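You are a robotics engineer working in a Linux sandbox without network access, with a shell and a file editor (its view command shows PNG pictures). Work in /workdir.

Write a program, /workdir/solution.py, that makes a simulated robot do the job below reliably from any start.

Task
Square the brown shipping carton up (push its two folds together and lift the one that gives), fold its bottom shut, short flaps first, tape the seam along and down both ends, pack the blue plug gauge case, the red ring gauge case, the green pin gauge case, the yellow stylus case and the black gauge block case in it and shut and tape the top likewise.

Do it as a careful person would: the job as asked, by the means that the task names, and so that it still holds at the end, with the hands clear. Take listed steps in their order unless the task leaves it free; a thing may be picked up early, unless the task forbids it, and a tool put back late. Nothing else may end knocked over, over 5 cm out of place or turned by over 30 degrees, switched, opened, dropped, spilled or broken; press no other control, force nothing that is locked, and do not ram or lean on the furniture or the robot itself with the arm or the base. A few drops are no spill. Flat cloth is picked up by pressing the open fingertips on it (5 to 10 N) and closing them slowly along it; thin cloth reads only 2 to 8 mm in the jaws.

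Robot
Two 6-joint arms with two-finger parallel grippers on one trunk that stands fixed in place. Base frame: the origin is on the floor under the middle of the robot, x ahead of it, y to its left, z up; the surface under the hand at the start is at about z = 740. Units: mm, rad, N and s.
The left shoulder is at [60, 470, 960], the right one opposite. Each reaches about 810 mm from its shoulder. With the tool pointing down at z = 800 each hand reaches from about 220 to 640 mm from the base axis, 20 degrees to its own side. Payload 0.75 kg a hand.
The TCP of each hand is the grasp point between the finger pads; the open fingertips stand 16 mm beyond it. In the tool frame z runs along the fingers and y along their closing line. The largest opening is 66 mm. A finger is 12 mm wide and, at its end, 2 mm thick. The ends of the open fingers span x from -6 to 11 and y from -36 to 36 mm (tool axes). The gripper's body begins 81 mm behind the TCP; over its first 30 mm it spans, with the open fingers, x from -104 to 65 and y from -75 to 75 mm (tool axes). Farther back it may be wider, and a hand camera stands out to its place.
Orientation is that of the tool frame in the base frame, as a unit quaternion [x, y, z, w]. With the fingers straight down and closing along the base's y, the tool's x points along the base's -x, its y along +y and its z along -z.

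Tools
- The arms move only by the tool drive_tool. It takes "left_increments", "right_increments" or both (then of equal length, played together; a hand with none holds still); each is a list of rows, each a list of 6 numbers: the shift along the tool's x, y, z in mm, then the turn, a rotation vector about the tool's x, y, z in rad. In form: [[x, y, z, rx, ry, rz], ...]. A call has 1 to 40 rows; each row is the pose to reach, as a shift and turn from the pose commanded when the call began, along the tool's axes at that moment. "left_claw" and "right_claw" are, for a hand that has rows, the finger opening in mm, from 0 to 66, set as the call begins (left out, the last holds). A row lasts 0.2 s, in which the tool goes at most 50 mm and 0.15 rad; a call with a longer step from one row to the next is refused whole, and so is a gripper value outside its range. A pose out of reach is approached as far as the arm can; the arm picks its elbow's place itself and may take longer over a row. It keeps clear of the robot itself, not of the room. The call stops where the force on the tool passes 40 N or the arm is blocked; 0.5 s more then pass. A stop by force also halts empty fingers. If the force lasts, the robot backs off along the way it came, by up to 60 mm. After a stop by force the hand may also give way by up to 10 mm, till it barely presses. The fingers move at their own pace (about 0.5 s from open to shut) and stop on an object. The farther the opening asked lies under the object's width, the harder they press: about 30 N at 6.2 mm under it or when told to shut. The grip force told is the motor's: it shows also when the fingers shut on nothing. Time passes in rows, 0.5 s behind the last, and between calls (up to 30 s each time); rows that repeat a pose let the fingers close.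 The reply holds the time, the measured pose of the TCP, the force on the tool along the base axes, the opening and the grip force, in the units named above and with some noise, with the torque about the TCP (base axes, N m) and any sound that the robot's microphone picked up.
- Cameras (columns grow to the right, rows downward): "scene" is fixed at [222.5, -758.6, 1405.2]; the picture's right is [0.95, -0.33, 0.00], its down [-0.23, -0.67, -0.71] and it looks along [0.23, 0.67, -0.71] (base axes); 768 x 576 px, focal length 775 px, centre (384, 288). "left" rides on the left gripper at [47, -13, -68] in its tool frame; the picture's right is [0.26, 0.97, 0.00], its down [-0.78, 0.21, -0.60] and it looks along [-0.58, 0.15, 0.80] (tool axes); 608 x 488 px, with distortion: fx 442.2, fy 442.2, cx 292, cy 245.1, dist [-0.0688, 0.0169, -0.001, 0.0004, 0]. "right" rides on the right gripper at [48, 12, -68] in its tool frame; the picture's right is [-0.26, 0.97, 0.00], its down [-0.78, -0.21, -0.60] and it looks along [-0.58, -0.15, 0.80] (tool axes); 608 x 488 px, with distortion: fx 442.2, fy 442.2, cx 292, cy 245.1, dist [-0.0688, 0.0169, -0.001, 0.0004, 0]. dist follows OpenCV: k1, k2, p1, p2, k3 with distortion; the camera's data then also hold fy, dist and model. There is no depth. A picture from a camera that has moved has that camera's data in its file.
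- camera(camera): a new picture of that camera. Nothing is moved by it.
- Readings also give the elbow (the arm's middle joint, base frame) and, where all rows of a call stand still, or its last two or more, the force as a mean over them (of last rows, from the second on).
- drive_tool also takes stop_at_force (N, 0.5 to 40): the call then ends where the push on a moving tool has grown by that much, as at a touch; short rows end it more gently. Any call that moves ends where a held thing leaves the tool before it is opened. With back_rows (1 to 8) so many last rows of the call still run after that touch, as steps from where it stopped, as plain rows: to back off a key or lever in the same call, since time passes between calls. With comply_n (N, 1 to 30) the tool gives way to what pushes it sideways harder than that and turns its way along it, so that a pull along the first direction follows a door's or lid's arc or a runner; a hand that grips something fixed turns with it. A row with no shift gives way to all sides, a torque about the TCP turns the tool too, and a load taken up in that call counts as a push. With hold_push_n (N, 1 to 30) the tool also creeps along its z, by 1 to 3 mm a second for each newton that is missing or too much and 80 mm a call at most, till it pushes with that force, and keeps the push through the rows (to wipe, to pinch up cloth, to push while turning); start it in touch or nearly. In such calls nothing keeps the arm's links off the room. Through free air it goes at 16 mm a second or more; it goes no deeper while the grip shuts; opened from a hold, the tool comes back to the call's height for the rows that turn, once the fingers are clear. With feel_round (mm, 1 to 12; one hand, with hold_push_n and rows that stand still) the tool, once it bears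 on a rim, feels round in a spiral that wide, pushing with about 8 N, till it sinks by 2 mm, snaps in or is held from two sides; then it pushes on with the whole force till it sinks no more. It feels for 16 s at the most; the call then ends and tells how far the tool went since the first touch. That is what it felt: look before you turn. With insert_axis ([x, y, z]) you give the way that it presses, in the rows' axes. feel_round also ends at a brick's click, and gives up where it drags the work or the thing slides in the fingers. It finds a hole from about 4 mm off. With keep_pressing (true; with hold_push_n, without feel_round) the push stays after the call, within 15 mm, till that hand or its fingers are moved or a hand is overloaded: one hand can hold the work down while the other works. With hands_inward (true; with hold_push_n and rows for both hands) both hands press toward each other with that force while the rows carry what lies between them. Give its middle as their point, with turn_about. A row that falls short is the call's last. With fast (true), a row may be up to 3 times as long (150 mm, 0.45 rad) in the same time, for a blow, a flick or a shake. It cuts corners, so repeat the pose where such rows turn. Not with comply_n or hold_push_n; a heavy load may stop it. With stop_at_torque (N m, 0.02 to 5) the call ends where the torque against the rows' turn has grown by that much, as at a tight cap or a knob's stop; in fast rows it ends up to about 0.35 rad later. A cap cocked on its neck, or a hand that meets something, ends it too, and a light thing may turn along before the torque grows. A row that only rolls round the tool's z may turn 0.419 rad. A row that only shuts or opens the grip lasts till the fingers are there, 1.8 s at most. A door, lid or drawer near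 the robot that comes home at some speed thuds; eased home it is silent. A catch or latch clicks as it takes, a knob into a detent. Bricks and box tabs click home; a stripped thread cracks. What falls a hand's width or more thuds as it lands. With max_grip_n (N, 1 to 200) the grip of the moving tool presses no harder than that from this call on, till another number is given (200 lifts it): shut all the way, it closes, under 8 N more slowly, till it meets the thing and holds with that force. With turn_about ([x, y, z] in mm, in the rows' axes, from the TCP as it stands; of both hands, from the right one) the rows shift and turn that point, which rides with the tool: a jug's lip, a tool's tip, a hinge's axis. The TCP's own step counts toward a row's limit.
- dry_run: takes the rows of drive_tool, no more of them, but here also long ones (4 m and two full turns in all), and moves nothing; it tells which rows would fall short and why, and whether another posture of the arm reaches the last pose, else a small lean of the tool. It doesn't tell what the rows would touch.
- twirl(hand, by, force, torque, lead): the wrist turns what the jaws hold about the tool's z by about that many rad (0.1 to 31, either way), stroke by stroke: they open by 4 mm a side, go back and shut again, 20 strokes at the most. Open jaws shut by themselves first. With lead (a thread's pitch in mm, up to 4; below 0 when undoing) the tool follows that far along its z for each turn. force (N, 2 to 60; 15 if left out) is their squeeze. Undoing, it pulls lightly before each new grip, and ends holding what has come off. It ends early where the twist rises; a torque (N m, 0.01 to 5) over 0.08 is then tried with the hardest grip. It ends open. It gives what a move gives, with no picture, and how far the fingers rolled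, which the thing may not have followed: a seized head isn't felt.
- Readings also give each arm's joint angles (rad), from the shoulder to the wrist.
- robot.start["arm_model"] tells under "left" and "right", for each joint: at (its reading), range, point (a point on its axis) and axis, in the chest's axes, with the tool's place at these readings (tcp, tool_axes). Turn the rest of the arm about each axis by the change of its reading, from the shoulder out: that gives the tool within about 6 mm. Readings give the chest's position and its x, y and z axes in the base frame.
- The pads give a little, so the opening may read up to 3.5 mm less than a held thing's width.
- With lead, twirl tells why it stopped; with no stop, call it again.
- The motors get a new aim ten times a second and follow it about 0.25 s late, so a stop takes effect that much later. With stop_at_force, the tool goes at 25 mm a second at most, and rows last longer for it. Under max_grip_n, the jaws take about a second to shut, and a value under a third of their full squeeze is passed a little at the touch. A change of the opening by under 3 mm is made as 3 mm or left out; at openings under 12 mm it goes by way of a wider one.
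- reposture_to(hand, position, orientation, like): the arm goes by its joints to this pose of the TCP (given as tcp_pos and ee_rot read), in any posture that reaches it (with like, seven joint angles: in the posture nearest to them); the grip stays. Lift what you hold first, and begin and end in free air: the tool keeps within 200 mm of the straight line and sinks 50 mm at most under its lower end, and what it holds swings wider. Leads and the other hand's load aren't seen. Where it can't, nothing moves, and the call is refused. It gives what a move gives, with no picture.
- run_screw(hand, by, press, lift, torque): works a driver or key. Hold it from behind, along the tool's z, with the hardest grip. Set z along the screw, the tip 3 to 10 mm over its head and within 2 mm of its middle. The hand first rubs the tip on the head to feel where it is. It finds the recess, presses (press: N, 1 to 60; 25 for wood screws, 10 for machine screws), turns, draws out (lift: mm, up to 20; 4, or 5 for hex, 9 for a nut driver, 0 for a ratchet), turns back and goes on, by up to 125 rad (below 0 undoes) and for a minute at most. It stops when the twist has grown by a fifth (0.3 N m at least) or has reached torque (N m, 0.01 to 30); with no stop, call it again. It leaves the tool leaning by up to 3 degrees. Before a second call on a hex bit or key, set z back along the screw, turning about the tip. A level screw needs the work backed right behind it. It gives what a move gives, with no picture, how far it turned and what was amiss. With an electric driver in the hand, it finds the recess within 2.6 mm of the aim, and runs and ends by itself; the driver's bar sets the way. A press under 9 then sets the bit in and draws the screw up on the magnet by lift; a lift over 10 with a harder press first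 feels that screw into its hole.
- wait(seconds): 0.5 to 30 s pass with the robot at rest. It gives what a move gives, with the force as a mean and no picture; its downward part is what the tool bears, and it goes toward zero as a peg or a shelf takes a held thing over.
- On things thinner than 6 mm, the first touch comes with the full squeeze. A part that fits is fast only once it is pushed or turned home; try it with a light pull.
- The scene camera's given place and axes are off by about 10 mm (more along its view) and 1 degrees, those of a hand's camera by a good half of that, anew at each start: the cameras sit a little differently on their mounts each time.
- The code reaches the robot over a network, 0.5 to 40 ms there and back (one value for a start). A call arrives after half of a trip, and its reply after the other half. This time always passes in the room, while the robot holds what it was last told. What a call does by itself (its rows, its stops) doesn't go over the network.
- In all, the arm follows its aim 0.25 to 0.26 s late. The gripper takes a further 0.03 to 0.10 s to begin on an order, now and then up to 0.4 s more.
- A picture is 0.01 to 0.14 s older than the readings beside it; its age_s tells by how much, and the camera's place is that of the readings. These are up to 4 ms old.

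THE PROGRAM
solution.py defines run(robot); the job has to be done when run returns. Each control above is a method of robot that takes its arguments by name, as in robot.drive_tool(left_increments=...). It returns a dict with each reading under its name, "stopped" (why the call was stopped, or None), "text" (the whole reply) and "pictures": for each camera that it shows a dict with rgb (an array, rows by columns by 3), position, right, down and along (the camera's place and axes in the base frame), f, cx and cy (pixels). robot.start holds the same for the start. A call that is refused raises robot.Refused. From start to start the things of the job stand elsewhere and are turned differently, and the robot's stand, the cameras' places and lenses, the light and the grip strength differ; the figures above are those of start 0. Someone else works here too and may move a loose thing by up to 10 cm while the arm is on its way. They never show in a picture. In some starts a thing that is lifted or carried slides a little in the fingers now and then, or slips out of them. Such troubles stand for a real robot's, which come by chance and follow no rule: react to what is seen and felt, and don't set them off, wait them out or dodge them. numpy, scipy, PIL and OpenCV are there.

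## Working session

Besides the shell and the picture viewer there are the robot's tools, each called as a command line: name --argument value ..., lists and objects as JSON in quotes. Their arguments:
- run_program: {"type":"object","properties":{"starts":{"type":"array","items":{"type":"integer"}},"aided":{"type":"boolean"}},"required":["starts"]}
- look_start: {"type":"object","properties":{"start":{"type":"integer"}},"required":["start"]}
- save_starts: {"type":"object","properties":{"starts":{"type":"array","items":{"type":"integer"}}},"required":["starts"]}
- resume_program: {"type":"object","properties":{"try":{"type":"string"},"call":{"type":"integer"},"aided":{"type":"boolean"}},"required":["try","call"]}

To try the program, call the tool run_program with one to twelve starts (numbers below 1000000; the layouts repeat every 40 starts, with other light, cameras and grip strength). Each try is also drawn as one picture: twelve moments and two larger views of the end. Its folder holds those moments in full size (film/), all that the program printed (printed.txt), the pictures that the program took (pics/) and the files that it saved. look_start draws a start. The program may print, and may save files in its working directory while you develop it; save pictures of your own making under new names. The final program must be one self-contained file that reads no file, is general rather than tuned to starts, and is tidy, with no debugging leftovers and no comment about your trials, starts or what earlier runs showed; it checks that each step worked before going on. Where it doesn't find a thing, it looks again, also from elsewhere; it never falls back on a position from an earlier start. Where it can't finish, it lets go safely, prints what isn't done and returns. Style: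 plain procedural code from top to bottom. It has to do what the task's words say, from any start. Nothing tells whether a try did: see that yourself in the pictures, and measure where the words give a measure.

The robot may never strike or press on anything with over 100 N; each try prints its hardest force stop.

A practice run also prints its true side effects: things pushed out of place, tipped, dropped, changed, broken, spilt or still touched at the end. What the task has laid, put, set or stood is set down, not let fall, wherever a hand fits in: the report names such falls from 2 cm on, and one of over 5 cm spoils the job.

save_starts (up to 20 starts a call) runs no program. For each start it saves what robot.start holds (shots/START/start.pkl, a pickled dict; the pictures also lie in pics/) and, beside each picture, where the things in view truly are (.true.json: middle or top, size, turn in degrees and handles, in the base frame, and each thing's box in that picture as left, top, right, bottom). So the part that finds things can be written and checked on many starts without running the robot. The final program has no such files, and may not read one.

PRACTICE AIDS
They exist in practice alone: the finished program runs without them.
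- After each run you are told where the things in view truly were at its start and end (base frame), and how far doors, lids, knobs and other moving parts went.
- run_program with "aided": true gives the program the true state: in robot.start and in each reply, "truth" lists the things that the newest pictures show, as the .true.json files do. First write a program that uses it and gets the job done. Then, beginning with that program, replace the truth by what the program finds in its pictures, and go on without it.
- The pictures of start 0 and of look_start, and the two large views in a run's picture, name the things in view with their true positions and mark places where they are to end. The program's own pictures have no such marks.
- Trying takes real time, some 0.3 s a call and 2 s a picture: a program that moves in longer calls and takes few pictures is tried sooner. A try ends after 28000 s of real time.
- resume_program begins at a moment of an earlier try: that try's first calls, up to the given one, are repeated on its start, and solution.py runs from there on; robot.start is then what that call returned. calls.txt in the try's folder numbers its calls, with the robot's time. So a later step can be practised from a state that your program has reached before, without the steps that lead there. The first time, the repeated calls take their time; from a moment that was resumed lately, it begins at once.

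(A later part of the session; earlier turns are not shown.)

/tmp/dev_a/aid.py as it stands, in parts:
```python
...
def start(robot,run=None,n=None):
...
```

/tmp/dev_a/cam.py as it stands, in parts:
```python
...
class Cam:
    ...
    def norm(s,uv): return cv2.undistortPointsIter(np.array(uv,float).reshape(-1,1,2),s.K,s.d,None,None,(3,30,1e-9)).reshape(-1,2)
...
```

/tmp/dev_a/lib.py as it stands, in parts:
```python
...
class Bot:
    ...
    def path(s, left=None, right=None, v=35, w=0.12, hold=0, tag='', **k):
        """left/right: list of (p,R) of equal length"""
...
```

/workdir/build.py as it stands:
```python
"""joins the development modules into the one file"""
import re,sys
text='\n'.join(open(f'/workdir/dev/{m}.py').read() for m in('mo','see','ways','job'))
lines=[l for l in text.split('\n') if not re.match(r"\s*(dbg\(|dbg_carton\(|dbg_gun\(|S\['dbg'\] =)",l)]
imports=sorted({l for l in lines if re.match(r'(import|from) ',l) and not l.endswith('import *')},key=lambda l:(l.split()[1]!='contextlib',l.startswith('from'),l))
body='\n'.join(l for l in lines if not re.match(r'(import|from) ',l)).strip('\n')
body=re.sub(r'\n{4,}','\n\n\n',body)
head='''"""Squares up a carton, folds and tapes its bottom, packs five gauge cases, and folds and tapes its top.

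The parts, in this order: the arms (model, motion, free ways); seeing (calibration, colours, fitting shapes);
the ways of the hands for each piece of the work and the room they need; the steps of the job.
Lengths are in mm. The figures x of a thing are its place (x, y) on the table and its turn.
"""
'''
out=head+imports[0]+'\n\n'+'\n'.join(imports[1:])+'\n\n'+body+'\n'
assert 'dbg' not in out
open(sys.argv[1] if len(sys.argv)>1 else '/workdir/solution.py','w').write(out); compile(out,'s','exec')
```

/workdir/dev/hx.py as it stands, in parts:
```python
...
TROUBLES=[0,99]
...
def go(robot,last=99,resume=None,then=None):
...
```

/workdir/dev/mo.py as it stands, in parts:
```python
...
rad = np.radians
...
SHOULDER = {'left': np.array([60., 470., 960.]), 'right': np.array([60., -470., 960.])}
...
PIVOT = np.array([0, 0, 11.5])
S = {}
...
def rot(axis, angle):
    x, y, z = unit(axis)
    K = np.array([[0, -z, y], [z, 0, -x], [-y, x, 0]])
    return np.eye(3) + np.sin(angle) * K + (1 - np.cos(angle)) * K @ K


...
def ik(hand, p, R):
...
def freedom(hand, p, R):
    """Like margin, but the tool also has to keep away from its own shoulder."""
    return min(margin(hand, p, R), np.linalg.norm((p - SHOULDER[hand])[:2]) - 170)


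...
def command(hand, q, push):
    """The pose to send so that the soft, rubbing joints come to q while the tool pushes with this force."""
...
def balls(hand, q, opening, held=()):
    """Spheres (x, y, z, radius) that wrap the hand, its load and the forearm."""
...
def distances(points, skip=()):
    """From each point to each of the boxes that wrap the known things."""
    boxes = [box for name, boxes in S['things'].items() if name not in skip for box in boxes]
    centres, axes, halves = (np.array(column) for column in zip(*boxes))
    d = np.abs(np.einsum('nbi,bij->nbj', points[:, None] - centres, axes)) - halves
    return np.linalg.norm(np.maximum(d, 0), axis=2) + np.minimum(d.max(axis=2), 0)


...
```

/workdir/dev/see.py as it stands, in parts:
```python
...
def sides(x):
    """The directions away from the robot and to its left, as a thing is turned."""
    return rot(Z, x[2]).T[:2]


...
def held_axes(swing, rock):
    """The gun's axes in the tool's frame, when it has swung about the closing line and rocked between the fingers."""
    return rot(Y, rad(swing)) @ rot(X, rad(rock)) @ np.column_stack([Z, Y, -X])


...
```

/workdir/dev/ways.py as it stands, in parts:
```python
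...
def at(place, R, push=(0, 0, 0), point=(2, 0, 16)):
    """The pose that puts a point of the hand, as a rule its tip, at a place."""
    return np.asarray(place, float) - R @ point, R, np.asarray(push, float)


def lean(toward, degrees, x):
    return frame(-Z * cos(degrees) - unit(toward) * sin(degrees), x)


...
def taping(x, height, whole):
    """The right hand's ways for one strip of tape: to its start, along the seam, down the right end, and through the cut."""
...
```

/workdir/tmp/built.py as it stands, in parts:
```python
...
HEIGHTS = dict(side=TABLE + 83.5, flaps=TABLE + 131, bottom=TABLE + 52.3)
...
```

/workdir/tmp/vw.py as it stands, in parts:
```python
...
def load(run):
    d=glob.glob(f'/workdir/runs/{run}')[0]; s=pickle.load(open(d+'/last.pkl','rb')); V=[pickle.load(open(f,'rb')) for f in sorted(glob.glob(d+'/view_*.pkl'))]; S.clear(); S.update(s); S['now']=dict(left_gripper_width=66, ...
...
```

```bash
cd /workdir; ls runs/082_start4407/pics | grep png | tr '\n' ' ' | cut -c1-1800; cat tmp/mt.py; cat dev/hx.py; cat z.sh
```

```text
000_left.png 000_right.png 000_scene.png 008_left.png 010_left.png 013_left.png 015_left.png 018_left.png 021_left.png 023_left.png 025_left.png 028_left.png 031_right.png 033_right.png 036_right.png 038_right.png 042_right.png 045_right.png 047_right.png 050_right.png 052_right.png 054_right.png 057_right.png 063_right.png 065_right.png 074_right.png 078_left.png 079_right.png 089_left.png 090_right.png 110_left.png 111_right.png 122_left.png 123_right.png 126_left.png 127_right.png 139_left.png 140_right.png 152_left.png 153_right.png 155_right.png 158_right.png 168_left.png 171_left.png 173_left.png 175_left.png 191_left.png 193_left.png 195_left.png 198_left.png 231_left.png 232_right.png 236_left.png 237_right.png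 240_left.png 241_right.png 244_left.png 245_right.png 249_left.png 250_right.png 253_left.png 254_right.png 272_left.png 273_right.png 276_left.png 277_right.png 281_left.png 282_right.png 285_left.png 286_right.png 289_left.png 290_right.png 294_left.png 295_right.png 312_left.png 313_right.png 317_left.png 318_right.png 321_left.png 322_right.png 325_left.png 326_right.png 329_left.png 330_right.png 334_left.png 335_right.png 352_left.png 353_right.png 357_left.png 358_right.png 361_left.png 362_right.png 365_left.png 366_right.png 369_left.png 370_right.png 374_left.png 375_right.png 392_left.png 393_right.png 397_left.png 398_right.png 401_left.png 402_right.png 405_left.png 406_right.png 409_left.png 410_right.png 413_left.png 414_right.png 432_left.png 433_right.png 436_left.png 437_right.png 440_left.png 441_right.png 445_left.png 446_right.png 449_left.png 450_right.png 453_left.png 454_right.png 472_left.png 473_right.png 476_left.png 477_right.png 480_left.png 481_right.png 
import sys,glob,os,cv2,numpy as np
run,a,n=sys.argv[1],int(sys.argv[2]),int(sys.argv[3])
fs=[f for f in sorted(glob.glob(f'/workdir/runs/{run}/pics/*.png'),key=lambda f:int(os.path.basename(f).split('_')[0])) if int(os.path.basename(f).split('_')[0])>=a][:n]
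ims=[]
for f in fs:
    im=cv2.resize(cv2.imread(f),(365,293)); cv2.putText(im,os.path.basename(f)[:-4],(5,18),0,0.6,(0,255,255),2); ims.append(im)
while len(ims)%4: ims.append(ims[0]*0)
cv2.imwrite('/workdir/tmp/mt.png',np.vstack([np.hstack(ims[i:i+4]) for i in range(0,len(ims),4)]))
"""development harness: logs, truth comparison, checkpoints"""
import sys,pickle,time,traceback,inspect
sys.path.insert(0,'/workdir/dev')
import mo,see,ways,job
from job import *
from lib import carton_truth
np.set_printoptions(precision=1,suppress=True,linewidth=250)
T={}; N=[0]; OUT=[None]; VIEWS=[]
def log(*a): print(*a,file=OUT[0],flush=True)
def ints(v): return '['+' '.join('%d'%round(float(a)) for a in v)+']'
def take(o):
    for t in o.get('truth',[]): T[t['name'].replace('brown shipping ','')]=dict(t,n=N[0])
def true_carton():
    C,R,th=carton_truth(S['now']['truth']); return C+80*(R[:,0]*np.cos(th)+R[:,2]*np.sin(th)),R,th
def angles():
    out=[]
    for k,t in sorted(T.items()):
        if t['n']==N[0] and 'now' in t and abs(t['now'])>3 and 'back wall' not in k and not('right wall' in k and T.get('carton left wall',{}).get('n')==N[0]): out.append(''.join(w[0] for w in k.split()[1:]).upper()+f"={t['now']:.0f}")
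    try:
        M,R,th=true_carton(); u=-R[:,0]; out.append(f"M{ints(M)} y{np.degrees(np.arctan2(-u[0],u[1])):.0f} t{np.degrees(np.arcsin(u[2])):.0f},{np.degrees(np.arctan2(-R[2,1],R[2,2])):.0f}")
    except Exception: pass
    return ' '.join(out)
def truly(name):
    t=[t for k,t in T.items() if k.startswith(name) and ('gun' if 'tape' in name else 'case') in k]
    return f"{ints(t[0]['centre'])} y{t[0].get('yaw',0):.0f}"+('' if t[0]['n']==N[0] else ' old') if t else '?'
def where():
    return '<'.join([f.function for f in inspect.stack(0) if f.filename.endswith('job.py') and f.function not in('attempt','run','<lambda>','<listcomp>')][:2])
def state(hs):
    s=''
    for h in hs:
        (p,R),(g,G)=pose(h),goal(h); t=S[h]['tip']
        s+=f" {h[0]}{ints(p+R@t)} e{ints(p+R@t-g-G@t)} F{ints(S['now'][h+'_ft_force'])} w{width(h):.0f}"
    return s
class Enough(BaseException): pass
TROUBLES=[0,99]
class Proxy:
    def __init__(s,r): s.r=r; s.start=r.start; s.Refused=r.Refused
    def __getattr__(s,name):
        def f(**k):
            o=getattr(s.r,name)(**k); N[0]+=1; take(o); S['now'].update(o)
            fs=[f.function for f in inspect.stack(0)]
            if name=='drive_tool' and ('travel' not in fs or o['stopped']) or name=='wait':
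                log(f"#{N[0]} {where()}"+state([h for h in HANDS if h+'_increments' in k or name=='wait']),str(o['stopped'] or '')[:70],str(o.get('heard','')),'|',angles(),EXTRA[0]())
            for key in o:
                if 'out of reach' in key: log('  >>',N[0],key,o[key])
            return o
        return f
EXTRA=[lambda:'']
def plain(): return {k:dict(v,undo=None) if k in HANDS else v for k,v in S.items() if k not in('robot','now')}
_snap=see.snap
def snap(hand):
    v=_snap(hand); pickle.dump(dict(v,n=N[0],where=where(),truth=S['now'].get('truth'),width=width(hand),rests=S.get('rests on'),carton=S.get('carton')),open(f'view_{N[0]:04d}.pkl','wb')); return v
job.snap=snap
_attempt=job.attempt
def attempt(step,*a):
    pickle.dump(plain(),open(f'at_{N[0]}_{INDEX[0]}.pkl','wb')); log(f'=== step {INDEX[0]} {step.__name__} call {N[0]} t={S["now"]["time_s"]:.0f} real {time.time()-T0:.0f}')
    def inner(*a):
        try: return step(*a)
        except Exception as e:
            log('  !!',where(),repr(e)[:200],[f'{f.name}:{f.lineno}' for f in traceback.extract_tb(e.__traceback__)[1:]]); TROUBLES[0]+=1
            if TROUBLES[0]>=TROUBLES[1]: raise Enough()
            raise
    inner.__name__=step.__name__; inner.__doc__=step.__doc__
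    try: return _attempt(inner,*a)
    finally: INDEX[0]+=1
job.attempt=attempt; INDEX=[0]; T0=time.time()
def dbg(*a): log('   .',N[0],*[ints(v) if isinstance(v,np.ndarray) else round(v,2) if isinstance(v,float) else v for v in a])
def dbg_carton(x,q): log(f"   . {N[0]} locate {S['rests on']} {ints(x[:2])} {ints(np.degrees(x[2:]))} q{q:.2f} | {angles()}")
def true_gun():
    t=T.get('red tape gun')
    if not t or t['n']!=N[0]: return 'gun unseen'
    p,R=pose('right'); c,h=np.array(t['centre']),np.array(t['handles'][0])
    d=c-h; y=R[:,1]-(R[:,1]@d)*d/(d@d); d=unit(d); y=unit(y); ang=np.arctan2(17,89)
    a=d*np.cos(ang)-y*np.sin(ang); gy=d*np.sin(ang)+y*np.cos(ang)
    r=c+141*a-52*gy; al=R.T@a
    out=f"roller{ints(r)} sw{np.degrees(np.arctan2(al[0],al[2])):.0f} rock{np.degrees(np.arcsin(-al[1])):.0f}"
    try:
        M,C,_=true_carton(); u=-C[:,0]; out+=f" rel{ints([-(r-M)@u,(r-M)@np.cross(u,Z),r[2]-M[2]-52.3])}"
    except Exception: pass
    return out
EXTRA[0]=lambda: true_gun() if S['right']['load'][0]>1.9 else ''
def gun_truth():
    t=T.get('red tape gun')
    return f"c{ints(t['centre'])} h{ints(t['handles'][0])} yaw{t['yaw']:.0f} tilt{t.get('tilt',0):.0f}"+('' if t['n']==N[0] else ' old') if t else '?'
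def dbg_gun(o,A,q): log(f"   . {N[0]} fallen q{q:.2f}",'' if o is None else f"c{ints(o+A@[-35,-9,0])} h{ints(o+A@[-124,-26,0])} z{ints(100*A[:,2])}",'|',gun_truth())
job.dbg_gun=dbg_gun
see.dbg=dbg; job.true_gun=true_gun; job.dbg=dbg; job.dbg_carton=dbg_carton; job.truly=truly; job.ints=ints
def go(robot,last=99,resume=None,then=None):
    import glob
    OUT[0]=open('trace.txt','w'); robot=Proxy(robot); begin(robot); take(robot.start)
    try:
        if resume:
            f=glob.glob(f'/workdir/runs/{resume[0]}/at_{resume[1]}_*.pkl')[0]; S.update(pickle.load(open(f,'rb')))
            N[0]=resume[1]; INDEX[0]=int(f[:-4].split('_')[-1]); take(robot.start)
        for step in (job.STEPS+[(job.finish,)])[INDEX[0]:last+1]:
            if not attempt(*step): log('GAVE UP'); return
        pickle.dump(plain(),open(f'at_{N[0]}_{INDEX[0]}.pkl','wb')); log(f'=== end call {N[0]} t={S["now"]["time_s"]:.0f} real {time.time()-T0:.0f}')
        if then: then()
    except Enough: log('ENOUGH')
    except Exception as e:
        log('FAILED',traceback.format_exc())
    finally:
        pickle.dump(plain(),open('last.pkl','wb'))
def with_drops(robot,count,span=170,seed=None):
    """practice only: lets the gun go at random moments"""
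    rng=np.random.default_rng(seed or int(robot.start['left_tcp_pos'][0]*10)); st=dict(left=count,at=None); drive=robot.drive_tool
    class R:
        start=robot.start; Refused=robot.Refused
        def __getattr__(s,n): return getattr(robot,n)
        def drive_tool(s,**k):
            fs=[f.function for f in inspect.stack(0)]
            if 'take_gun' in fs and 'locate_gun' not in fs and S['right']['load'][0]>1.9 and st['at'] is None and st['left']: st['at']=S['now']['time_s']+rng.uniform(9,span*(1 if min(S['carton'][[4,6]])<1.5 else 0.55))
            if st['at'] and 'fetch_gun' not in fs and 'recover' not in fs and S['right']['load'][0]>1.9 and 'right_increments' in k and 'right_claw' not in k:
                n=int((st['at']-S['now']['time_s'])/0.2)
                if n<len(k['right_increments']):
                    st.update(at=None,left=st['left']-1); n=max(n,1)
                    drive(**{a:(v[:n] if 'increments' in a else v) for a,v in k.items()}); N[0]+=1
                    drive(right_increments=[[0]*6]*6,right_claw=40); N[0]+=1
                    return dict(drive(right_increments=[[0]*6]*4,right_claw=0),stopped='DROPPED on purpose')
            return drive(**k)
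    return R()
#!/bin/bash
# z.sh last [run call]  : writes the development solution.py
echo "import sys; sys.path.insert(0,'/workdir/dev')
from hx import *
def run(robot): go(robot,$1${2:+,('$2',$3)})" > /workdir/solution.py
```

View /workdir/runs/082_start4407/film/07_466s.png

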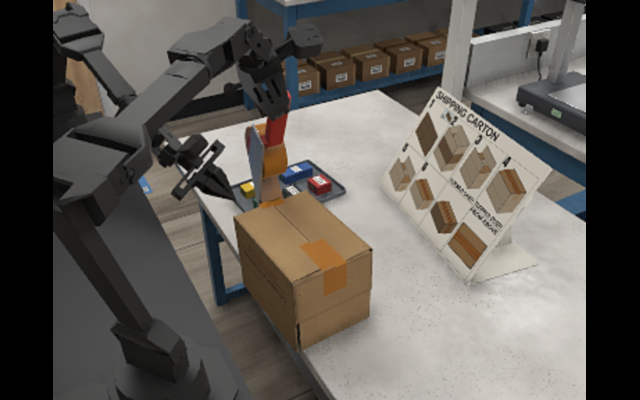

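```bash
cd /workdir; grep -h ">>" runs/0[67]*/trace.txt 2>/dev/null | cut -c1-250 | head; cat > solution.py <<'E'
import sys; sys.path.insert(0,'/workdir/dev')
from hx import *
def run(robot):
    far=robot.start['truth'] and [t for t in robot.start['truth'] if 'tray' in t['name']][0]['centre'][0]>500
    TROUBLES[1]=2 if far else 4
    go(robot,5 if far else 15)
E
```

```text
  >> 171 right hand out of reach, approached as far as the arm can row 24 (row 24: the arm would meet the robot's body; short by 3.0 mm and 0.052 rad)
  >> 174 right hand out of reach, approached as far as the arm can row 1 (row 1: the arm would meet the robot's body; short by 15.0 mm and 0.122 rad)
  >> 187 right hand out of reach, approached as far as the arm can row 10 (row 10: the arm would meet the robot's body; short by 5.0 mm and 0.035 rad)
  >> 190 right hand out of reach, approached as far as the arm can row 1 (row 1: the arm would meet the robot's body; short by 16.0 mm and 0.122 rad)
  >> 205 right hand out of reach, approached as far as the arm can row 13 (row 13: the arm would meet the robot's body; short by 8.0 mm and 0.052 rad)
  >> 208 right hand out of reach, approached as far as the arm can row 1 (row 1: the arm would meet the robot's body; short by 14.0 mm and 0.105 rad)
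  >> 133 right hand out of reach, approached as far as the arm can row 29 (row 29: the arm would meet the robot's body; short by 6.0 mm and 0.122 rad)
  >> 136 right hand out of reach, approached as far as the arm can row 1 (row 1: the arm would meet the robot's body; short by 15.0 mm and 0.14 rad)
  >> 144 right hand out of reach, approached as far as the arm can row 3 (row 3: the arm would meet the robot's body; short by 13.0 mm and 0.14 rad)
  >> 145 right hand out of reach, approached as far as the arm can row 1 (row 1: the arm would meet the robot's body; short by 7.0 mm and 0.0 rad)
```

run_program --starts '[4407,4027]' --aided true

```text
start 4407: the program ran to its end; ended at 545 s after 198 calls; force stops 0; side effects: none; picture: runs/083_start4407/film.png
truly, at the start (base frame, mm): brown shipping carton middle [500.0, -200.0, 742.0], turned -80.0 degrees; blue plug gauge case middle [583.0, 113.0, 758.0], turned -85.0 degrees; brown shipping carton inside top [456.0, -208.0, 823.0], turned -80.0 degrees; red ring gauge case middle [610.0, 29.0, 759.0], turned -85.0 degrees; green pin gauge case middle [449.0, 16.0, 760.0], turned -85.0 degrees; yellow stylus case middle [457.0, 102.0, 757.0], turned -85.0 degrees; black gauge block case middle [529.0, 22.0, 758.0], turned -85.0 degrees; brown shipping carton left bottom flap middle [407.0, -181.0, 748.0], turned to 0.0 degrees (shut 90.0, open 0.0); brown shipping carton front bottom flap middle [410.0, -216.0, 742.0], turned to 0.0 degrees (shut 90.0, open 0.0); brown shipping carton left wall middle [493.0, -165.0, 748.0], turned to 2.0 degrees (shut 90.0, open 0.0); brown shipping carton back bottom flap middle [439.0, -374.0, 751.0], turned to 0.0 degrees (shut 90.0, open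 0.0); grey outgoing tray middle [525.0, 62.0, 748.0], turned -85.0 degrees; brown shipping carton back wall middle [529.0, -357.0, 751.0], turned to 178.0 degrees (shut 90.0, open 0.0); brown shipping carton right bottom flap middle [449.0, -408.0, 745.0], turned to -0.0 degrees (shut 90.0, open 0.0); brown shipping carton left top flap middle [579.0, -150.0, 748.0], turned to 0.0 degrees (shut 90.0, open 0.0); brown shipping carton front top flap middle [590.0, -183.0, 742.0], turned to 0.0 degrees (shut 90.0, open 0.0)
truly, at the end (base frame, mm): brown shipping carton middle [316.0, -175.0, 867.0], turned -91.0 degrees; blue plug gauge case middle [583.0, 113.0, 758.0], turned -85.0 degrees; brown shipping carton inside top [397.0, -176.0, 914.0], turned -91.0 degrees; red ring gauge case middle [610.0, 29.0, 759.0], turned -85.0 degrees; green pin gauge case middle [449.0, 16.0, 760.0], turned -85.0 degrees; brown shipping carton right bottom flap middle [397.0, -256.0, 911.0], turned to 96.9 degrees (shut 90.0, open 0.0); brown shipping carton left bottom flap middle [396.0, -103.0, 915.0], turned to 91.6 degrees (shut 90.0, open 0.0); brown shipping carton right wall middle [396.0, -296.0, 869.0], turned to 87.6 degrees (shut 90.0, open 0.0); brown shipping carton left wall middle [400.0, -62.0, 869.0], turned to 87.6 degrees (shut 90.0, open 0.0); brown shipping carton back bottom flap middle [437.0, -183.0, 921.0], turned to 90.1 degrees (shut 90.0, open 0.0); brown shipping carton front bottom flap middle [355.0, -175.0, 919.0], turned to 90.3 degrees (shut 90.0, open 0.0); brown shipping carton right top flap middle [398.0, -295.0, 782.0], turned to 1.7 degrees (shut 90.0, open 0.0); brown shipping carton back wall middle [479.0, -184.0, 871.0], turned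 to 92.4 degrees (shut 90.0, open 0.0); brown shipping carton left top flap middle [402.0, -64.0, 782.0], turned to 1.6 degrees (shut 90.0, open 0.0); grey outgoing tray middle [525.0, 62.0, 748.0], turned -85.0 degrees; brown shipping carton front top flap middle [317.0, -175.0, 776.0], turned to -2.0 degrees (shut 90.0, open 0.0)
truly, parts that move: brown shipping carton left bottom flap turns from 90 (shut) to 0 (open) degrees: 0 at the start, 0 to 149.8 on the way, 91.6 at the end; brown shipping carton front bottom flap turns from 90 (shut) to 0 (open) degrees: 0 at the start, 0 to 90.3 on the way, 90.3 at the end; brown shipping carton left wall turns from 90 (shut) to 0 (open) degrees: 2 at the start, 2 to 135 on the way, 87.6 at the end; brown shipping carton back bottom flap turns from 90 (shut) to 0 (open) degrees: 0 at the start, -13.5 to 90.5 on the way, 90.1 at the end; brown shipping carton back wall turns from 90 (shut) to 0 (open) degrees: 178 at the start, 45 to 178 on the way, 92.4 at the end; brown shipping carton right bottom flap turns from 90 (shut) to 0 (open) degrees: -0 at the start, -0 to 159.3 on the way, 96.9 at the end; brown shipping carton left top flap turns from 90 (shut) to 0 (open) degrees: 0 at the start, -0.2 to 11.6 on the way, 1.6 at the end; brown shipping carton front top flap turns from 90 (shut) to 0 (open) degrees: 0 at the start, -3 to 1.1 on the way, -2 at the end

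start 4027: the program ran to its end; ended at 1477 s after 574 calls; force stops 0; side effects: rp carton back top is still touched; rp gun is still touched; picture: runs/083_start4027/film.png
truly, at the start (base frame, mm): blue plug gauge case middle [392.0, 306.0, 758.0], turned -90.0 degrees; brown shipping carton inside top [273.0, 9.0, 823.0], turned -113.0 degrees; red ring gauge case middle [412.0, 220.0, 759.0], turned -90.0 degrees; green pin gauge case middle [250.0, 220.0, 760.0], turned -90.0 degrees; yellow stylus case middle [265.0, 306.0, 757.0], turned -90.0 degrees; black gauge block case middle [330.0, 220.0, 758.0], turned -90.0 degrees; brown shipping carton left wall middle [327.0, 24.0, 748.0], turned to 2.0 degrees (shut 90.0, open 0.0); brown shipping carton left top flap middle [408.0, -10.0, 748.0], turned to 0.0 degrees (shut 90.0, open 0.0); brown shipping carton front top flap middle [398.0, -44.0, 742.0], turned to 0.0 degrees (shut 90.0, open 0.0); brown shipping carton left bottom flap middle [247.0, 58.0, 748.0], turned to 0.0 degrees (shut 90.0, open 0.0); brown shipping carton front bottom flap middle [229.0, 27.0, 742.0], turned to 0.0 degrees (shut 90.0, open 0.0); brown shipping carton back wall middle [251.0, -156.0, 751.0], turned to 178.0 degrees (shut 90.0, open 0.0); brown shipping carton back top flap middle [335.0, -191.0, 751.0], turned to 0.0 degrees (shut 90.0, open 0.0); brown shipping carton back bottom flap middle [167.0, -120.0, 751.0], turned to 0.0 degrees (shut 90.0, open 0.0); parcel leaflet middle [644.0, -30.0, 873.0], turned -94.0 degrees; grey outgoing tray middle [330.0, 260.0, 748.0], turned -90.0 degrees
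truly, at the end (base frame, mm): brown shipping carton middle [434.0, -132.0, 792.0], turned -91.0 degrees; brown shipping carton left top flap middle [353.0, -57.0, 834.0], turned to 97.2 degrees (shut 90.0, open 0.0); brown shipping carton back top flap middle [311.0, -135.0, 842.0], turned to 90.7 degrees (shut 90.0, open 0.0); brown shipping carton left wall middle [353.0, -17.0, 792.0], turned to 88.6 degrees (shut 90.0, open 0.0); brown shipping carton back wall middle [270.0, -134.0, 792.0], turned to 91.4 degrees (shut 90.0, open 0.0); brown shipping carton front top flap middle [393.0, -132.0, 843.0], turned to 90.5 degrees (shut 90.0, open 0.0); red tape gun middle [386.0, -415.0, 974.0], turned -62.0 degrees; brown shipping carton right top flap middle [350.0, -210.0, 831.0], turned to 101.9 degrees (shut 90.0, open 0.0); brown shipping carton right wall middle [350.0, -250.0, 792.0], turned to 88.6 degrees (shut 90.0, open 0.0); grey outgoing tray middle [330.0, 260.0, 748.0], turned -90.0 degrees; parcel leaflet middle [644.0, -30.0, 873.0], turned -94.0 degrees; yellow polishing cloth middle [300.0, -633.0, 759.0], its own corners [[245.0, -635.0, 741.0], [300.0, -715.0, 741.0], [351.0, -712.0, 745.0], [289.0, -494.0, 741.0]], 27% lying open
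truly, parts that move: brown shipping carton left wall turns from 90 (shut) to 0 (open) degrees: 2 at the start, 2 to 135 on the way, 88.6 at the end; brown shipping carton left top flap turns from 90 (shut) to 0 (open) degrees: 0 at the start, 0 to 159.5 on the way, 97.2 at the end; brown shipping carton front top flap turns from 90 (shut) to 0 (open) degrees: 0 at the start, -29.5 to 90.6 on the way, 90.5 at the end; brown shipping carton left bottom flap turns from 90 (shut) to 0 (open) degrees: 0 at the start, 0 to 155.3 on the way, 89.7 at the end; brown shipping carton front bottom flap turns from 90 (shut) to 0 (open) degrees: 0 at the start, 0 to 90.7 on the way, 90 at the end; brown shipping carton back wall turns from 90 (shut) to 0 (open) degrees: 178 at the start, 45 to 178 on the way, 91.4 at the end; brown shipping carton back top flap turns from 90 (shut) to 0 (open) degrees: 0 at the start, -29.3 to 90.8 on the way, 90.7 at the end; brown shipping carton back bottom flap turns from 90 (shut) to 0 (open) degrees: 0 at the start, -12.9 to 90.5 on the way, 90 at the end
Trouble while trying to square the carton up: the folds do not give
Trouble while trying to tape the seam: the tape gun has been moved
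Trouble while trying to pack the yellow case: the yellow case has been moved
```

```bash
cd /workdir; python3 build.py; sed -n '/=== step 3/,$p' runs/083_start4407/trace.txt | grep -v "^   . [0-9]* locate.*q0\.[0-4]" | sed 's/\[\?.\?rip.\?,\? \?/r/g' | uniq | cut -c1-290 | tail -75; echo; grep -n ">>\|!!\|===" runs/083_start4027/trace.txt | cut -c1-260; tail -12 runs/083_start4027/trace.txt | cut -c1-260
```

```text
#94 stand_up r[482 -183 1019] e[1 -1 -1] F[-8 -7 -4] w30   | LW=91 M[404 -184 871] y-1 t-0,90 
   . 98 locate flaps [400 -179] [1 90 14 -2 0 -3] q0.74 | LW=91 M[404 -184 872] y-1 t-0,90
=== step 4 fold call 98 t=223 real 266
   . 102 locate flaps [401 -179] [1 90 32 -2 0 -3] q0.76 | LW=91 M[404 -184 872] y-1 t-0,90
   . 102 place [400 -180 0] 11.0
#105 approach<fold_short l[424 -5 949] e[2 1 -4] F[-5 6 -2] w66 r[426 -351 949] e[0 0 -3] F[2 1 -3] w66   | LW=91 M[404 -184 872] y-1 t-0,90 
#106 fold_short<fold l[424 -54 873] e[1 -1 3] F[7 -13 1] w66 r[427 -305 869] e[1 0 0] F[0 2 4] w66   | LBF=150 LW=92 RBF=154 M[405 -185 871] y-2 t-0,90 
#107 fold_short<fold l[423 -52 875] e[0 1 5] F[1 -5 0] w66 r[425 -308 866] e[-1 -3 -3] F[0 1 3] w66   | LBF=149 LW=91 RBF=159 M[404 -184 871] y-2 t0,90 
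#108 fold_short<fold l[423 -71 932] e[0 0 -1] F[8 -12 2] w66 r[425 -287 929] e[-1 0 -3] F[0 1 -4] w66   | LBF=91 LW=90 RBF=97 M[404 -184 871] y-1 t-0,90 
#109 fold_short<fold l[424 -58 1019] e[1 0 2] F[-6 8 -4] w66 r[425 -300 1014] e[-1 0 -2] F[1 0 -3] w66   | LBF=91 LW=90 RBF=97 M[404 -184 871] y-1 t-0,90 
   . 113 locate flaps [397 -182] [-1 92 32 -6 -1 5] q0.68 | LBF=91 LW=90 RBF=97 M[404 -184 871] y-1 t-0,90
   . 113 locate flaps [397 -179] [-1 90 14 90 -1 90] q0.61 | LBF=91 LW=90 RBF=97 M[404 -184 871] y-1 t-0,90
   . 113 locate flaps [397 -186] [-1 95 31 -9 -1 13] q0.71 | LBF=91 LW=90 RBF=97 M[404 -184 871] y-1 t-0,90
   . 117 locate flaps [397 -178] [-1 90 14 90 -1 90] q0.63 | LBF=91 LW=90 RBF=97 M[404 -184 871] y-1 t-0,90
   . 117 locate flaps [397 -178] [-1 90 33 90 0 90] q0.63 | LBF=91 LW=90 RBF=97 M[404 -184 871] y-1 t-0,90
   . 121 locate flaps [397 -179] [-1 90 14 90 1 90] q0.65 | LBF=91 LW=90 RBF=97 M[404 -184 871] y-1 t-0,90
#124 approach<fold_long l[292 -132 983] e[0 0 2] F[-1 4 -3] w0 r[505 -127 978] e[1 -1 -3] F[8 5 2] w0   | LBF=91 LW=90 RBF=97 M[404 -184 871] y-1 t-0,90 
#125 fold_long<fold l[367 -139 923] e[-9 -5 0] F[-4 -5 9] w0 r[421 -133 926] e[2 1 3] F[3 1 11] w0   | BBF=90 FBF=90 LBF=91 LW=88 RBF=97 M[394 -186 869] y-2 t0,89 
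#126 fold_long<fold l[367 -139 923] e[-9 -5 0] F[-4 -1 11] w0 r[422 -133 926] e[2 1 3] F[2 0 12] w0   | BBF=90 FBF=90 LBF=91 LW=88 RBF=97 M[394 -186 869] y-2 t0,89 
#127 fold_long<fold l[353 -133 969] e[1 1 -1] F[3 -7 0] w0 r[444 -128 969] e[1 -1 -1] F[-6 -4 -2] w0   | BBF=53 FBF=53 LBF=91 LW=88 RBF=97 M[396 -185 869] y-1 t0,89 
#128 fold_long<fold l[332 -134 1032] e[-1 -1 -1] F[0 2 -3] w0 r[464 -127 1031] e[0 -2 -1] F[-6 -4 -3] w0   | BBF=53 FBF=53 LBF=91 LW=88 RBF=97 M[396 -185 869] y-1 t0,89 
   . 132 locate flaps [393 -179] [1 88 60 90 58 90] q0.77 | BBF=53 FBF=53 LBF=91 LW=88 RBF=97 M[396 -186 869] y-1 t-0,89
=== step 5 tape_up call 132 t=339 real 413
   . 134 gun [497 -591 -2] [88 79] [497 -595 769] y-3
   . 134 gun room 24.42
   . 136 again [4 2 0] 1.0
#137 rgun<take_gun r[399 -605 762] e[-1 -1 -1] F[2 -1 3] w54   | BBF=53 FBF=53 LBF=91 LW=88 RBF=97 M[396 -186 869] y-1 t-0,89 
#138 rgun<take_gun r[398 -605 762] e[-2 -1 -1] F[1 0 6] w22   | BBF=53 FBF=53 LBF=91 LW=88 RBF=97 M[396 -186 869] y-1 t-0,89 
#139 take_gun<tape_up r[472 -607 1041] e[0 0 -11] F[0 0 -8] w22   | BBF=53 FBF=53 LBF=91 LW=88 RBF=97 M[396 -185 869] y-1 t0,88 roller[597 -654 838] sw-21 rock1 rel[463 212 -83]
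#140 take_gun<tape_up r[472 -608 1048] e[0 0 -5] F[-1 2 -7] w22   | BBF=53 FBF=53 LBF=91 LW=88 RBF=97 M[396 -185 869] y-1 t0,88 roller[597 -654 844] sw-21 rock1 rel[463 212 -77]
#141 hang_gun<tape_up r[450 -450 906] e[0 -1 -3] F[5 0 -3] w22   | BBF=53 FBF=53 LBF=91 LW=88 RBF=97 M[396 -185 869] y-1 t0,89 roller[584 -464 944] sw27 rock1 rel[274 195 23]
#144 measure_gun<hang_gun r[450 -451 908] e[0 -2 0] F[-5 1 -9] w22   | BBF=53 FBF=53 LBF=91 LW=88 RBF=97 M[396 -186 869] y-1 t0,88 roller[450 -461 910] sw27 rock-0 rel[274 61 -11]
#146 measure_gun<hang_gun r[451 -449 908] e[1 0 0] F[-8 2 -10] w22   | BBF=53 FBF=53 LBF=91 LW=88 RBF=97 M[396 -185 869] y-1 t0,89 roller[457 -456 911] sw27 rock0 rel[269 68 -11]
   . 147 held [29 244 2 -1 -3] 0.89 [-37 355 130] roller[457 -456 911] sw27 rock0 rel[269 68 -11]
   . 151 locate flaps [392 -178] [-2 86 53 90 55 90] q0.81 | BBF=53 FBF=53 LBF=91 LW=88 RBF=97 M[396 -185 869] y-1 t0,89
#153 approach<srl[396 -98 925] e[2 1 4] F[0 2 19] w65   | BBF=90 FBF=89 LBF=92 LW=88 RBF=97 M[398 -185 869] y-1 t0,89 roller[458 -457 911] sw27 rock0 rel[270 68 -11]
#154 srtape_up r[379 -366 990] e[-6 -168 16] F[4 -2 1] w22   | BBF=90 FBF=90 LBF=92 LW=88 RBF=97 M[398 -185 869] y-1 t0,89 roller[389 -372 987] sw27 rock0 rel[187 -4 65]
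#155 srtape_up r[386 -198 973] e[1 -1 -1] F[-5 -3 -8] w22   | BBF=90 FBF=90 LBF=92 LW=88 RBF=97 M[398 -185 869] y-1 t0,89 roller[397 -205 969] sw27 rock0 rel[20 0 48]
#156 listen<srr[383 -283 916] e[2 32 1] F[-1 1 7] w23 rrr| BBF=90 FBF=90 LBF=92 LW=88 RBF=97 M[398 -186 869] y-1 t0,89 roller[392 -269 932] sw27 rock-6 rel[84 -4 10]
#157 listen<srr[382 -318 914] e[1 -3 -1] F[-3 2 -1] w23 r| BBF=90 FBF=90 LBF=92 LW=88 RBF=97 M[398 -186 869] y-1 t0,89 roller[390 -305 931] sw27 rock-6 rel[120 -5 10]
#158 listen<srr[385 -296 898] e[4 -6 -1] F[-1 -16 4] w23 r| BBF=90 BTF=4 FBF=90 LBF=92 LW=88 RBF=97 M[400 -183 869] y-2 t0,89 roller[392 -316 872] sw27 rock6 rel[132 -3 -50]
#159 listen<srr[388 -290 885] e[6 -11 -3] F[-1 -10 -3] w23  snap | BBF=90 BTF=4 FBF=90 LBF=92 LW=88 RBF=97 M[400 -183 869] y-2 t-0,89 roller[394 -320 869] sw27 rock6 rel[137 -1 -53]
#160 srtape_up r[452 -447 909] e[2 1 1] F[-3 0 -6] w22   | BBF=90 BTF=4 FBF=90 LBF=92 LW=88 RBF=97 M[400 -183 869] y-2 t0,89 roller[458 -475 908] sw28 rock5 rel[289 69 -14]
#161 srtape_up l[396 -98 970] e[2 1 -1] F[0 0 -4] w66   | BBF=90 FBF=90 LBF=92 LW=88 RBF=97 M[396 -183 869] y-2 t0,89 roller[461 -472 907] sw27 rock4 rel[287 75 -14]
   . 161 heardrrrip |r| snap
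#162 hang_gun<tape_up r[450 -446 907] e[0 1 -1] F[-5 0 -9] w22   | BBF=90 FBF=90 LBF=92 LW=88 RBF=97 M[396 -183 869] y-2 t0,89 roller[447 -472 909] sw28 rock4 rel[287 61 -12]
#164 measure_gun<hang_gun r[450 -448 908] e[0 0 -1] F[-6 2 -9] w22   | BBF=90 FBF=90 LBF=92 LW=88 RBF=97 M[396 -183 869] y-2 t0,89 roller[463 -472 910] sw27 rock4 rel[286 77 -11]
#166 measure_gun<hang_gun r[451 -448 908] e[1 0 0] F[-8 1 -10] w22   | BBF=90 FBF=90 LBF=92 LW=88 RBF=97 M[396 -183 869] y-2 t0,89 roller[471 -451 911] sw27 rock3 rel[265 84 -11]
   . 167 held [29 245 2 2 -3] 0.89 [-37 355 130] roller[471 -451 911] sw27 rock3 rel[265 84 -11]
   . 171 locate flaps [391 -176] [-2 86 90 90 90 90] q0.87 | BBF=90 FBF=90 LBF=92 LW=88 RBF=97 M[396 -183 869] y-2 t0,89
   . 171 seam 0.19349183 -2.5 0.29
#173 approach<srl[330 -105 925] e[0 0 2] F[0 2 20] w0   | BBF=90 FBF=90 LBF=92 LW=88 RBF=97 M[396 -184 869] y-2 t0,89 roller[471 -450 911] sw27 rock3 rel[263 85 -11]
#174 srtape_up r[366 -363 990] e[-23 -367 101] F[4 -2 0] w22   | BBF=90 FBF=90 LBF=92 LW=88 RBF=97 M[396 -184 869] y-2 t0,89 roller[374 -381 982] sw27 rock3 rel[198 -15 60]
#175 srtape_up r[389 3 887] e[0 -1 -2] F[-4 -7 -8] w22   | BBF=90 FBF=90 LBF=92 LW=88 RBF=97 M[396 -184 869] y-2 t0,89 roller[397 -8 879] sw28 rock1 rel[-176 -5 -43]
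#176 listen<srr[378 -136 929] e[10 176 15] F[2 4 8] w23 rrrrr| BBF=90 FBF=90 LBF=92 LW=88 RBF=97 M[395 -185 869] y-2 t0,89 roller[393 -115 932] sw27 rock-6 rel[-70 -5 11]
#177 listen<srr[372 -280 918] e[3 32 3] F[0 2 6] w23 rrrrrrr| BBF=90 FBF=90 LBF=92 LW=88 RBF=97 M[395 -185 869] y-2 t0,89 roller[386 -261 931] sw26 rock-6 rel[76 -7 10]
#178 listen<srr[371 -313 917] e[2 0 2] F[-3 4 0] w23 r| BBF=90 FBF=90 LBF=92 LW=88 RBF=97 M[395 -185 869] y-2 t0,89 roller[384 -294 932] sw26 rock-6 rel[109 -7 10]
#179 listen<srr[369 -287 902] e[-1 1 2] F[-1 -8 0] w23 r| BBF=90 FBF=90 LBF=92 LTF=12 LW=88 RBF=97 M[396 -168 869] y-2 t-0,88 roller[385 -300 870] sw25 rock7 rel[132 -7 -51]
#180 listen<srr[371 -278 889] e[1 -1 1] F[2 -6 -8] w23  snap | BBF=90 FBF=90 LBF=92 LTF=12 LW=88 RBF=97 M[396 -168 869] y-2 t-0,88 roller[387 -305 865] sw25 rock7 rel[137 -4 -56]
#181 srtape_up r[450 -446 907] e[0 0 -1] F[-4 0 -7] w22   | BBF=90 FBF=90 LBF=92 LTF=12 LW=88 RBF=97 M[396 -168 869] y-2 t-0,88 roller[461 -467 895] sw27 rock4 rel[297 76 -27]
#182 srtape_up l[332 -104 973] e[2 0 0] F[0 0 -2] w0   | BBF=90 FBF=90 LBF=92 LW=88 RBF=97 M[398 -179 869] y-1 t0,89 roller[462 -468 895] sw27 rock4 rel[287 70 -27]
   . 182 heardrrrrrip,rrrrrrip |r| snap
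   . 183 lay [0 -45] 30 8.86
#184 lay_gun<tape_up r[650 -653 767] e[0 -2 2] F[12 -4 0] w22   | BBF=90 FBF=90 LBF=92 LW=88 RBF=97 M[398 -179 869] y-1 t0,89 roller[654 -672 753] sw28 rock2 rel[488 265 -168]
#185 lay_gun<tape_up r[421 -606 847] e[27 -3 82] F[0 0 3] w22   | BBF=90 FBF=90 LBF=92 LW=88 RBF=97 M[398 -179 869] y-1 t0,89 roller[657 -666 769] sw-58 rock2 rel[482 268 -152]
#186 lay_gun<tape_up r[395 -604 764] e[1 -1 0] F[2 0 2] w22   | BBF=90 FBF=90 LBF=92 LW=88 RBF=97 M[398 -179 869] y-1 t0,89 roller[645 -664 768] sw-79 rock1 rel[480 256 -153]
#187 release_gun<lay_gun r[392 -604 762] e[-2 -1 -2] F[0 1 2] w50   | BBF=90 FBF=90 LBF=92 LW=88 RBF=97 M[398 -179 869] y-1 t0,89 
#188 release_gun<lay_gun r[385 -603 851] e[-1 -1 -2] F[0 0 -4] w50   | BBF=90 FBF=90 LBF=92 LW=88 RBF=97 M[398 -179 869] y-1 t0,89 
   . 190 gun [510 -596 -4] [88 84] [508 -601 769] y-5 old
   . 190 gun room 26.27
   . 194 locate flaps [391 -171] [-1 86 90 90 90 90] q0.75 | BBF=90 FBF=90 LBF=92 LW=88 RBF=97 M[398 -179 869] y-1 t-0,89
   . 194 seam 0.009178786 -3.5 -3.15
   . 196 tint 19.024097
   . 198 tint 18.894365
=== end call 198 t=544 real 739

1:=== step 0 survey call 0 t=0 real 0
9:=== step 1 gun_aside call 47 t=96 real 114
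21:=== step 2 square call 58 t=116 real 136
36:  !!  Trouble('the folds do not give') ['square:294', 'check:29']
62:=== step 3 stand_up call 133 t=273 real 337
72:=== step 4 fold call 144 t=300 real 372
93:=== step 5 tape_up call 180 t=412 real 533
97:  !!  Trouble('the tape gun has been moved') ['tape_up:509', 'take_gun:411', 'grip_gun:179', 'check:29']
163:=== step 6 turn_over call 274 t=665 real 915
189:=== step 7 spread call 304 t=737 real 1025
195:=== step 8 make_room call 314 t=761 real 1058
203:=== step 9 pack call 324 t=789 real 1101
228:=== step 10 pack call 359 t=877 real 1206
248:=== step 11 pack call 385 t=949 real 1305
268:=== step 12 pack call 412 t=1021 real 1395
279:  !!  Trouble('the yellow case has been moved') ['pack:784', 'take_case:696', 'check:29']
304:=== step 13 pack call 471 t=1159 real 1544
325:=== step 14 fold call 500 t=1242 real 1623
340:=== step 15 tape_up call 526 t=1342 real 1731
375:  >> 573 left hand out of reach, approached as far as the arm can row 6 (row 6: the arm would meet the robot's body; short by 16.0 mm and 0.017 rad)
376:  !!  Trouble('left hand out of reach, approached as far as the arm can') ['tape_up:514', 'strip:440', 'approach:24', 'move:228', 'play:199']
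#561 strip<tape_up l[356 -50 891] e[1 1 -1] F[0 0 -3] w66   | BTF=91 FBF=90 FTF=91 LBF=90 LTF=97 LW=89 RTF=102 M[352 -133 792] y-1 t-0,-90 roller[415 -424 833] sw29 rock6 rel[290 66 -12]
   . 561 heard rip, rip, riprip | rip | snap, rip, snap, rip, snap, rip, snap
#562 hang_gun<tape_up r[413 -398 829] e[1 1 -1] F[-5 -1 -7] w22   | BTF=91 FBF=90 FTF=91 LBF=90 LTF=97 LW=89 RTF=102 M[352 -133 792] y-1 t-0,-90 roller[401 -425 833] sw28 rock6 rel[292 52 -12]
#564 measure_gun<hang_gun r[413 -399 830] e[1 1 0] F[-4 0 -8] w22   | BTF=91 FBF=90 FTF=91 LTF=97 LW=89 RTF=102 M[352 -133 792] y-1 t-0,-90 roller[416 -428 835] sw28 rock6 rel[294 67 -10]
#566 measure_gun<hang_gun r[413 -399 829] e[1 1 0] F[-7 -1 -7] w22   | BTF=91 FBF=90 FTF=91 LTF=97 LW=89 RTF=102 M[352 -133 792] y-1 t-0,-90 roller[439 -404 833] sw29 rock6 rel[270 90 -12]
   . 567 held [29 248 -3 5 0] 0.91 [110 340 130] roller[439 -404 833] sw29 rock6 rel[270 90 -12]
   . 571 locate bottom [357 -131] [-1 92 90 90 90 90] q0.72 | BBF=90 BTF=91 FTF=91 LTF=97 LW=89 RTF=102 M[352 -133 792] y-1 t-0,-90
   . 571 seam 0.20601057 -2.0 0.0
#573 approach<strip l[296 -60 852] e[0 0 7] F[1 -2 14] w0   | BBF=90 BTF=91 FTF=91 LBF=90 LTF=97 LW=89 RTF=102 M[352 -133 792] y-1 t0,-90 roller[437 -401 833] sw28 rock5 rel[267 88 -11]
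  >> 573 left hand out of reach, approached as far as the arm can row 6 (row 6: the arm would meet the robot's body; short by 16.0 mm and 0.017 rad)
  !!  Trouble('left hand out of reach, approached as far as the arm can') ['tape_up:514', 'strip:440', 'approach:24', 'move:228', 'play:199']
ENOUGH
```

```bash
cd /workdir; python3 - <<'E'
import cv2,numpy as np
r='runs/082_start4407/'
a=cv2.imread(r+'film/08_580s.png'); a=cv2.resize(a[180:400,120:420],None,fx=2.2,fy=2.2)
ims=[cv2.resize(cv2.imread(r+f'pics/{n}.png'),(602,484)) for n in ('195_left','198_left','232_right')]
a=cv2.resize(a,(602,484))
cv2.imwrite('tmp/mt.png',np.vstack([np.hstack([ims[0],ims[1]]),np.hstack([a,ims[2]])]))
E
cat > tmp/hold.py <<'E'
import sys,pickle,glob; sys.path.insert(0,'/workdir/dev')
from job import *
np.set_printoptions(precision=1,suppress=True,linewidth=200)
S.update(pickle.load(open('/workdir/runs/083_start4027/last.pkl','rb')))
for cx in (345,357,370,385):
  x=np.r_[cx,-131,rad(-1),rad([92,90,90,90,90])]; h=HEIGHTS['bottom']; w,u=sides(x); top=np.r_[x[:2],h+52.3]
  S['gun']=(26,248,0)
  ax=held_axes(26,0); held=[[*(PIVOT + ax @ [along, left, 0]), r] for along, left, r in ((60, 0, 25), (147, 26, 62), (225, -20, 45))]
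  for ln,k,roll,dw in ((58,1,25,60),(54,1,25,60),(50,1,25,60),(58,1,45,60),(58,1,5,60),(54,1,45,60),(58,1,65,60),(58,.8,25,60),(58,1,25,50)):
    R=lean(u-k*w,ln,u-k*w)@rot(Z,rad(roll)); p,R,f=at(top+70*u-dw*w,R,-16*Z)
    q=ik('left',p,R); B=balls('left',q,0)
    S['left']['slip']=np.zeros(6); pc,Rc=command('left',q,f)
    foot,G=S['left']['foot']; pc2=foot+G@(pc-SHOULDER['left']); Bc=balls('left',ik('left',pc,Rc),0)
    st=S['things']; S['things']={'stand':st['stand']}; g=(distances(Bc[:,:3])-Bc[:,3:]); S['things']=st
    best=1e9
    for part in taping(x,h,True)[:2]:
      for pp in part['right']:
        C=balls('right',ik('right',*pp[:2]),22,held); best=min(best,(np.linalg.norm(B[:,None,:3]-C[:,:3],axis=2)-C[:,3]-B[:,3:]).min())
    print(cx,ln,k,roll,dw,'stand %.0f ball %d'%(g.min(),g.argmin()),'other %.0f'%best,'free %.0f'%freedom('left',p,R),'sink',pc-p, Bc[g.argmin()])
E
python3 tmp/hold.py
```

```text
345 58 1 25 60 stand -16 ball 11 other -11 free 28 sink [-27.6  -7.3 -26.4] [207.1  40.6 835.7  28. ]
345 54 1 25 60 stand -0 ball 11 other -16 free 22 sink [-22.2 -12.8 -12. ] [212.3  33.9 855.   28. ]
345 50 1 25 60 stand 5 ball 9 other -20 free 18 sink [-19.8 -12.1 -11.1] [213.2  15.4 843.2  16. ]
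345 58 1 45 60 stand -17 ball 6 other -9 free 29 sink [-27.6  -7.2 -26.4] [157.9  -3.9 842.4  26. ]
345 58 1 5 60 stand -25 ball 11 other -7 free 28 sink [-25.3  -9.5 -18.6] [192.3  29.5 835.8  28. ]
345 54 1 45 60 stand 3 ball 6 other -14 free 22 sink [-22.2 -12.8 -12. ] [163.8 -11.3 862.4  26. ]
345 58 1 65 60 stand -25 ball 6 other -2 free 29 sink [-27.6  -7.2 -26.3] [167.3  11.  834.5  26. ]
345 58 0.8 25 60 stand -1 ball 11 other -21 free 21 sink [-27.2  -6.4 -20.6] [220.   46.5 842.   28. ]
345 58 1 25 50 stand -4 ball 11 other -21 free 27 sink [-26.5 -12.3 -21.8] [218.1  35.4 839.   28. ]
357 58 1 25 60 stand -0 ball 11 other -11 free 26 sink [-25.  -11.1 -20.3] [221.8  36.8 840.7  28. ]
357 54 1 25 60 stand 8 ball 11 other -16 free 20 sink [-22.3 -13.  -12.4] [224.3  33.7 854.8  28. ]
357 50 1 25 60 stand 16 ball 9 other -20 free 16 sink [-19.7 -12.3 -11.4] [225.2  15.3 843.   16. ]
357 58 1 45 60 stand -17 ball 6 other -9 free 27 sink [-27.9  -7.5 -27. ] [169.6  -4.2 842.   26. ]
357 58 1 5 60 stand -19 ball 11 other -7 free 26 sink [-25.5  -9.8 -19.1] [204.1  29.2 835.5  28. ]
357 54 1 45 60 stand 3 ball 6 other -14 free 20 sink [-22.3 -13.  -12.4] [175.8 -11.5 862.2  26. ]
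357 58 1 65 60 stand -25 ball 6 other -2 free 27 sink [-27.9  -7.5 -27. ] [179.   10.7 834.1  26. ]
357 58 0.8 25 60 stand 2 ball 6 other -21 free 19 sink [-27.4  -6.6 -21.1] [172.5  -5.9 861.2  26. ]
357 58 1 25 50 stand -1 ball 6 other -21 free 25 sink [-26.6 -12.6 -22.3] [176.6 -23.3 858.   26. ]
370 58 1 25 60 stand 1 ball 6 other -11 free 24 sink [-25.  -12.1 -20.8] [181.4 -22.5 859.9  26. ]
370 54 1 25 60 stand 15 ball 6 other -16 free 18 sink [-22.3 -13.2 -12.8] [185.2 -26.2 873.7  26. ]
370 50 1 25 60 stand 22 ball 6 other -20 free 14 sink [-19.7 -12.4 -11.8] [189.1 -28.7 880.8  26. ]
370 58 1 45 60 stand -17 ball 6 other -9 free 24 sink [-28.2  -7.8 -27.6] [182.3  -4.5 841.6  26. ]
370 58 1 5 60 stand -6 ball 11 other -7 free 24 sink [-25.6 -10.1 -19.7] [217.   28.9 835.2  28. ]
370 54 1 45 60 stand 3 ball 6 other -14 free 18 sink [-22.3 -13.1 -12.8] [188.7 -11.8 861.9  26. ]
370 58 1 65 60 stand -25 ball 6 other -2 free 24 sink [-28.2  -7.8 -27.6] [191.7  10.4 833.7  26. ]
370 58 0.8 25 60 stand 2 ball 6 other -21 free 16 sink [-27.6  -6.7 -21.7] [185.3  -6.2 860.8  26. ]
370 58 1 25 50 stand -1 ball 6 other -21 free 22 sink [-26.7 -12.8 -22.9] [189.5 -23.7 857.6  26. ]
385 58 1 25 60 stand -1 ball 6 other -11 free 22 sink [-25.1 -12.4 -23. ] [196.3 -22.9 858.   26. ]
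385 54 1 25 60 stand 15 ball 6 other -16 free 15 sink [-22.3 -13.4 -13.2] [200.1 -26.5 873.3  26. ]
385 50 1 25 60 stand 22 ball 6 other -20 free 12 sink [-19.6 -12.6 -12.2] [204.2 -29.  880.4  26. ]
385 58 1 45 60 stand -18 ball 6 other -9 free 22 sink [-28.5  -8.2 -28.4] [197.   -5.  841.1  26. ]
385 58 1 5 60 stand 9 ball 11 other -7 free 22 sink [-25.8 -10.5 -20.3] [231.8  28.5 834.8  28. ]
385 54 1 45 60 stand 4 ball 6 other -14 free 15 sink [-22.3 -13.4 -13.2] [203.7 -12.  861.6  26. ]
385 58 1 65 60 stand -15 ball 6 other -2 free 22 sink [-28.5  -8.1 -28.4] [206.4  10.  833.2  26. ]
385 58 0.8 25 60 stand 2 ball 6 other -21 free 14 sink [-27.8  -7.  -22.4] [200.1  -6.5 860.4  26. ]
385 58 1 25 50 stand -0 ball 6 other -21 free 20 sink [-26.9 -13.1 -23.6] [204.3 -24.1 857.1  26. ]
```

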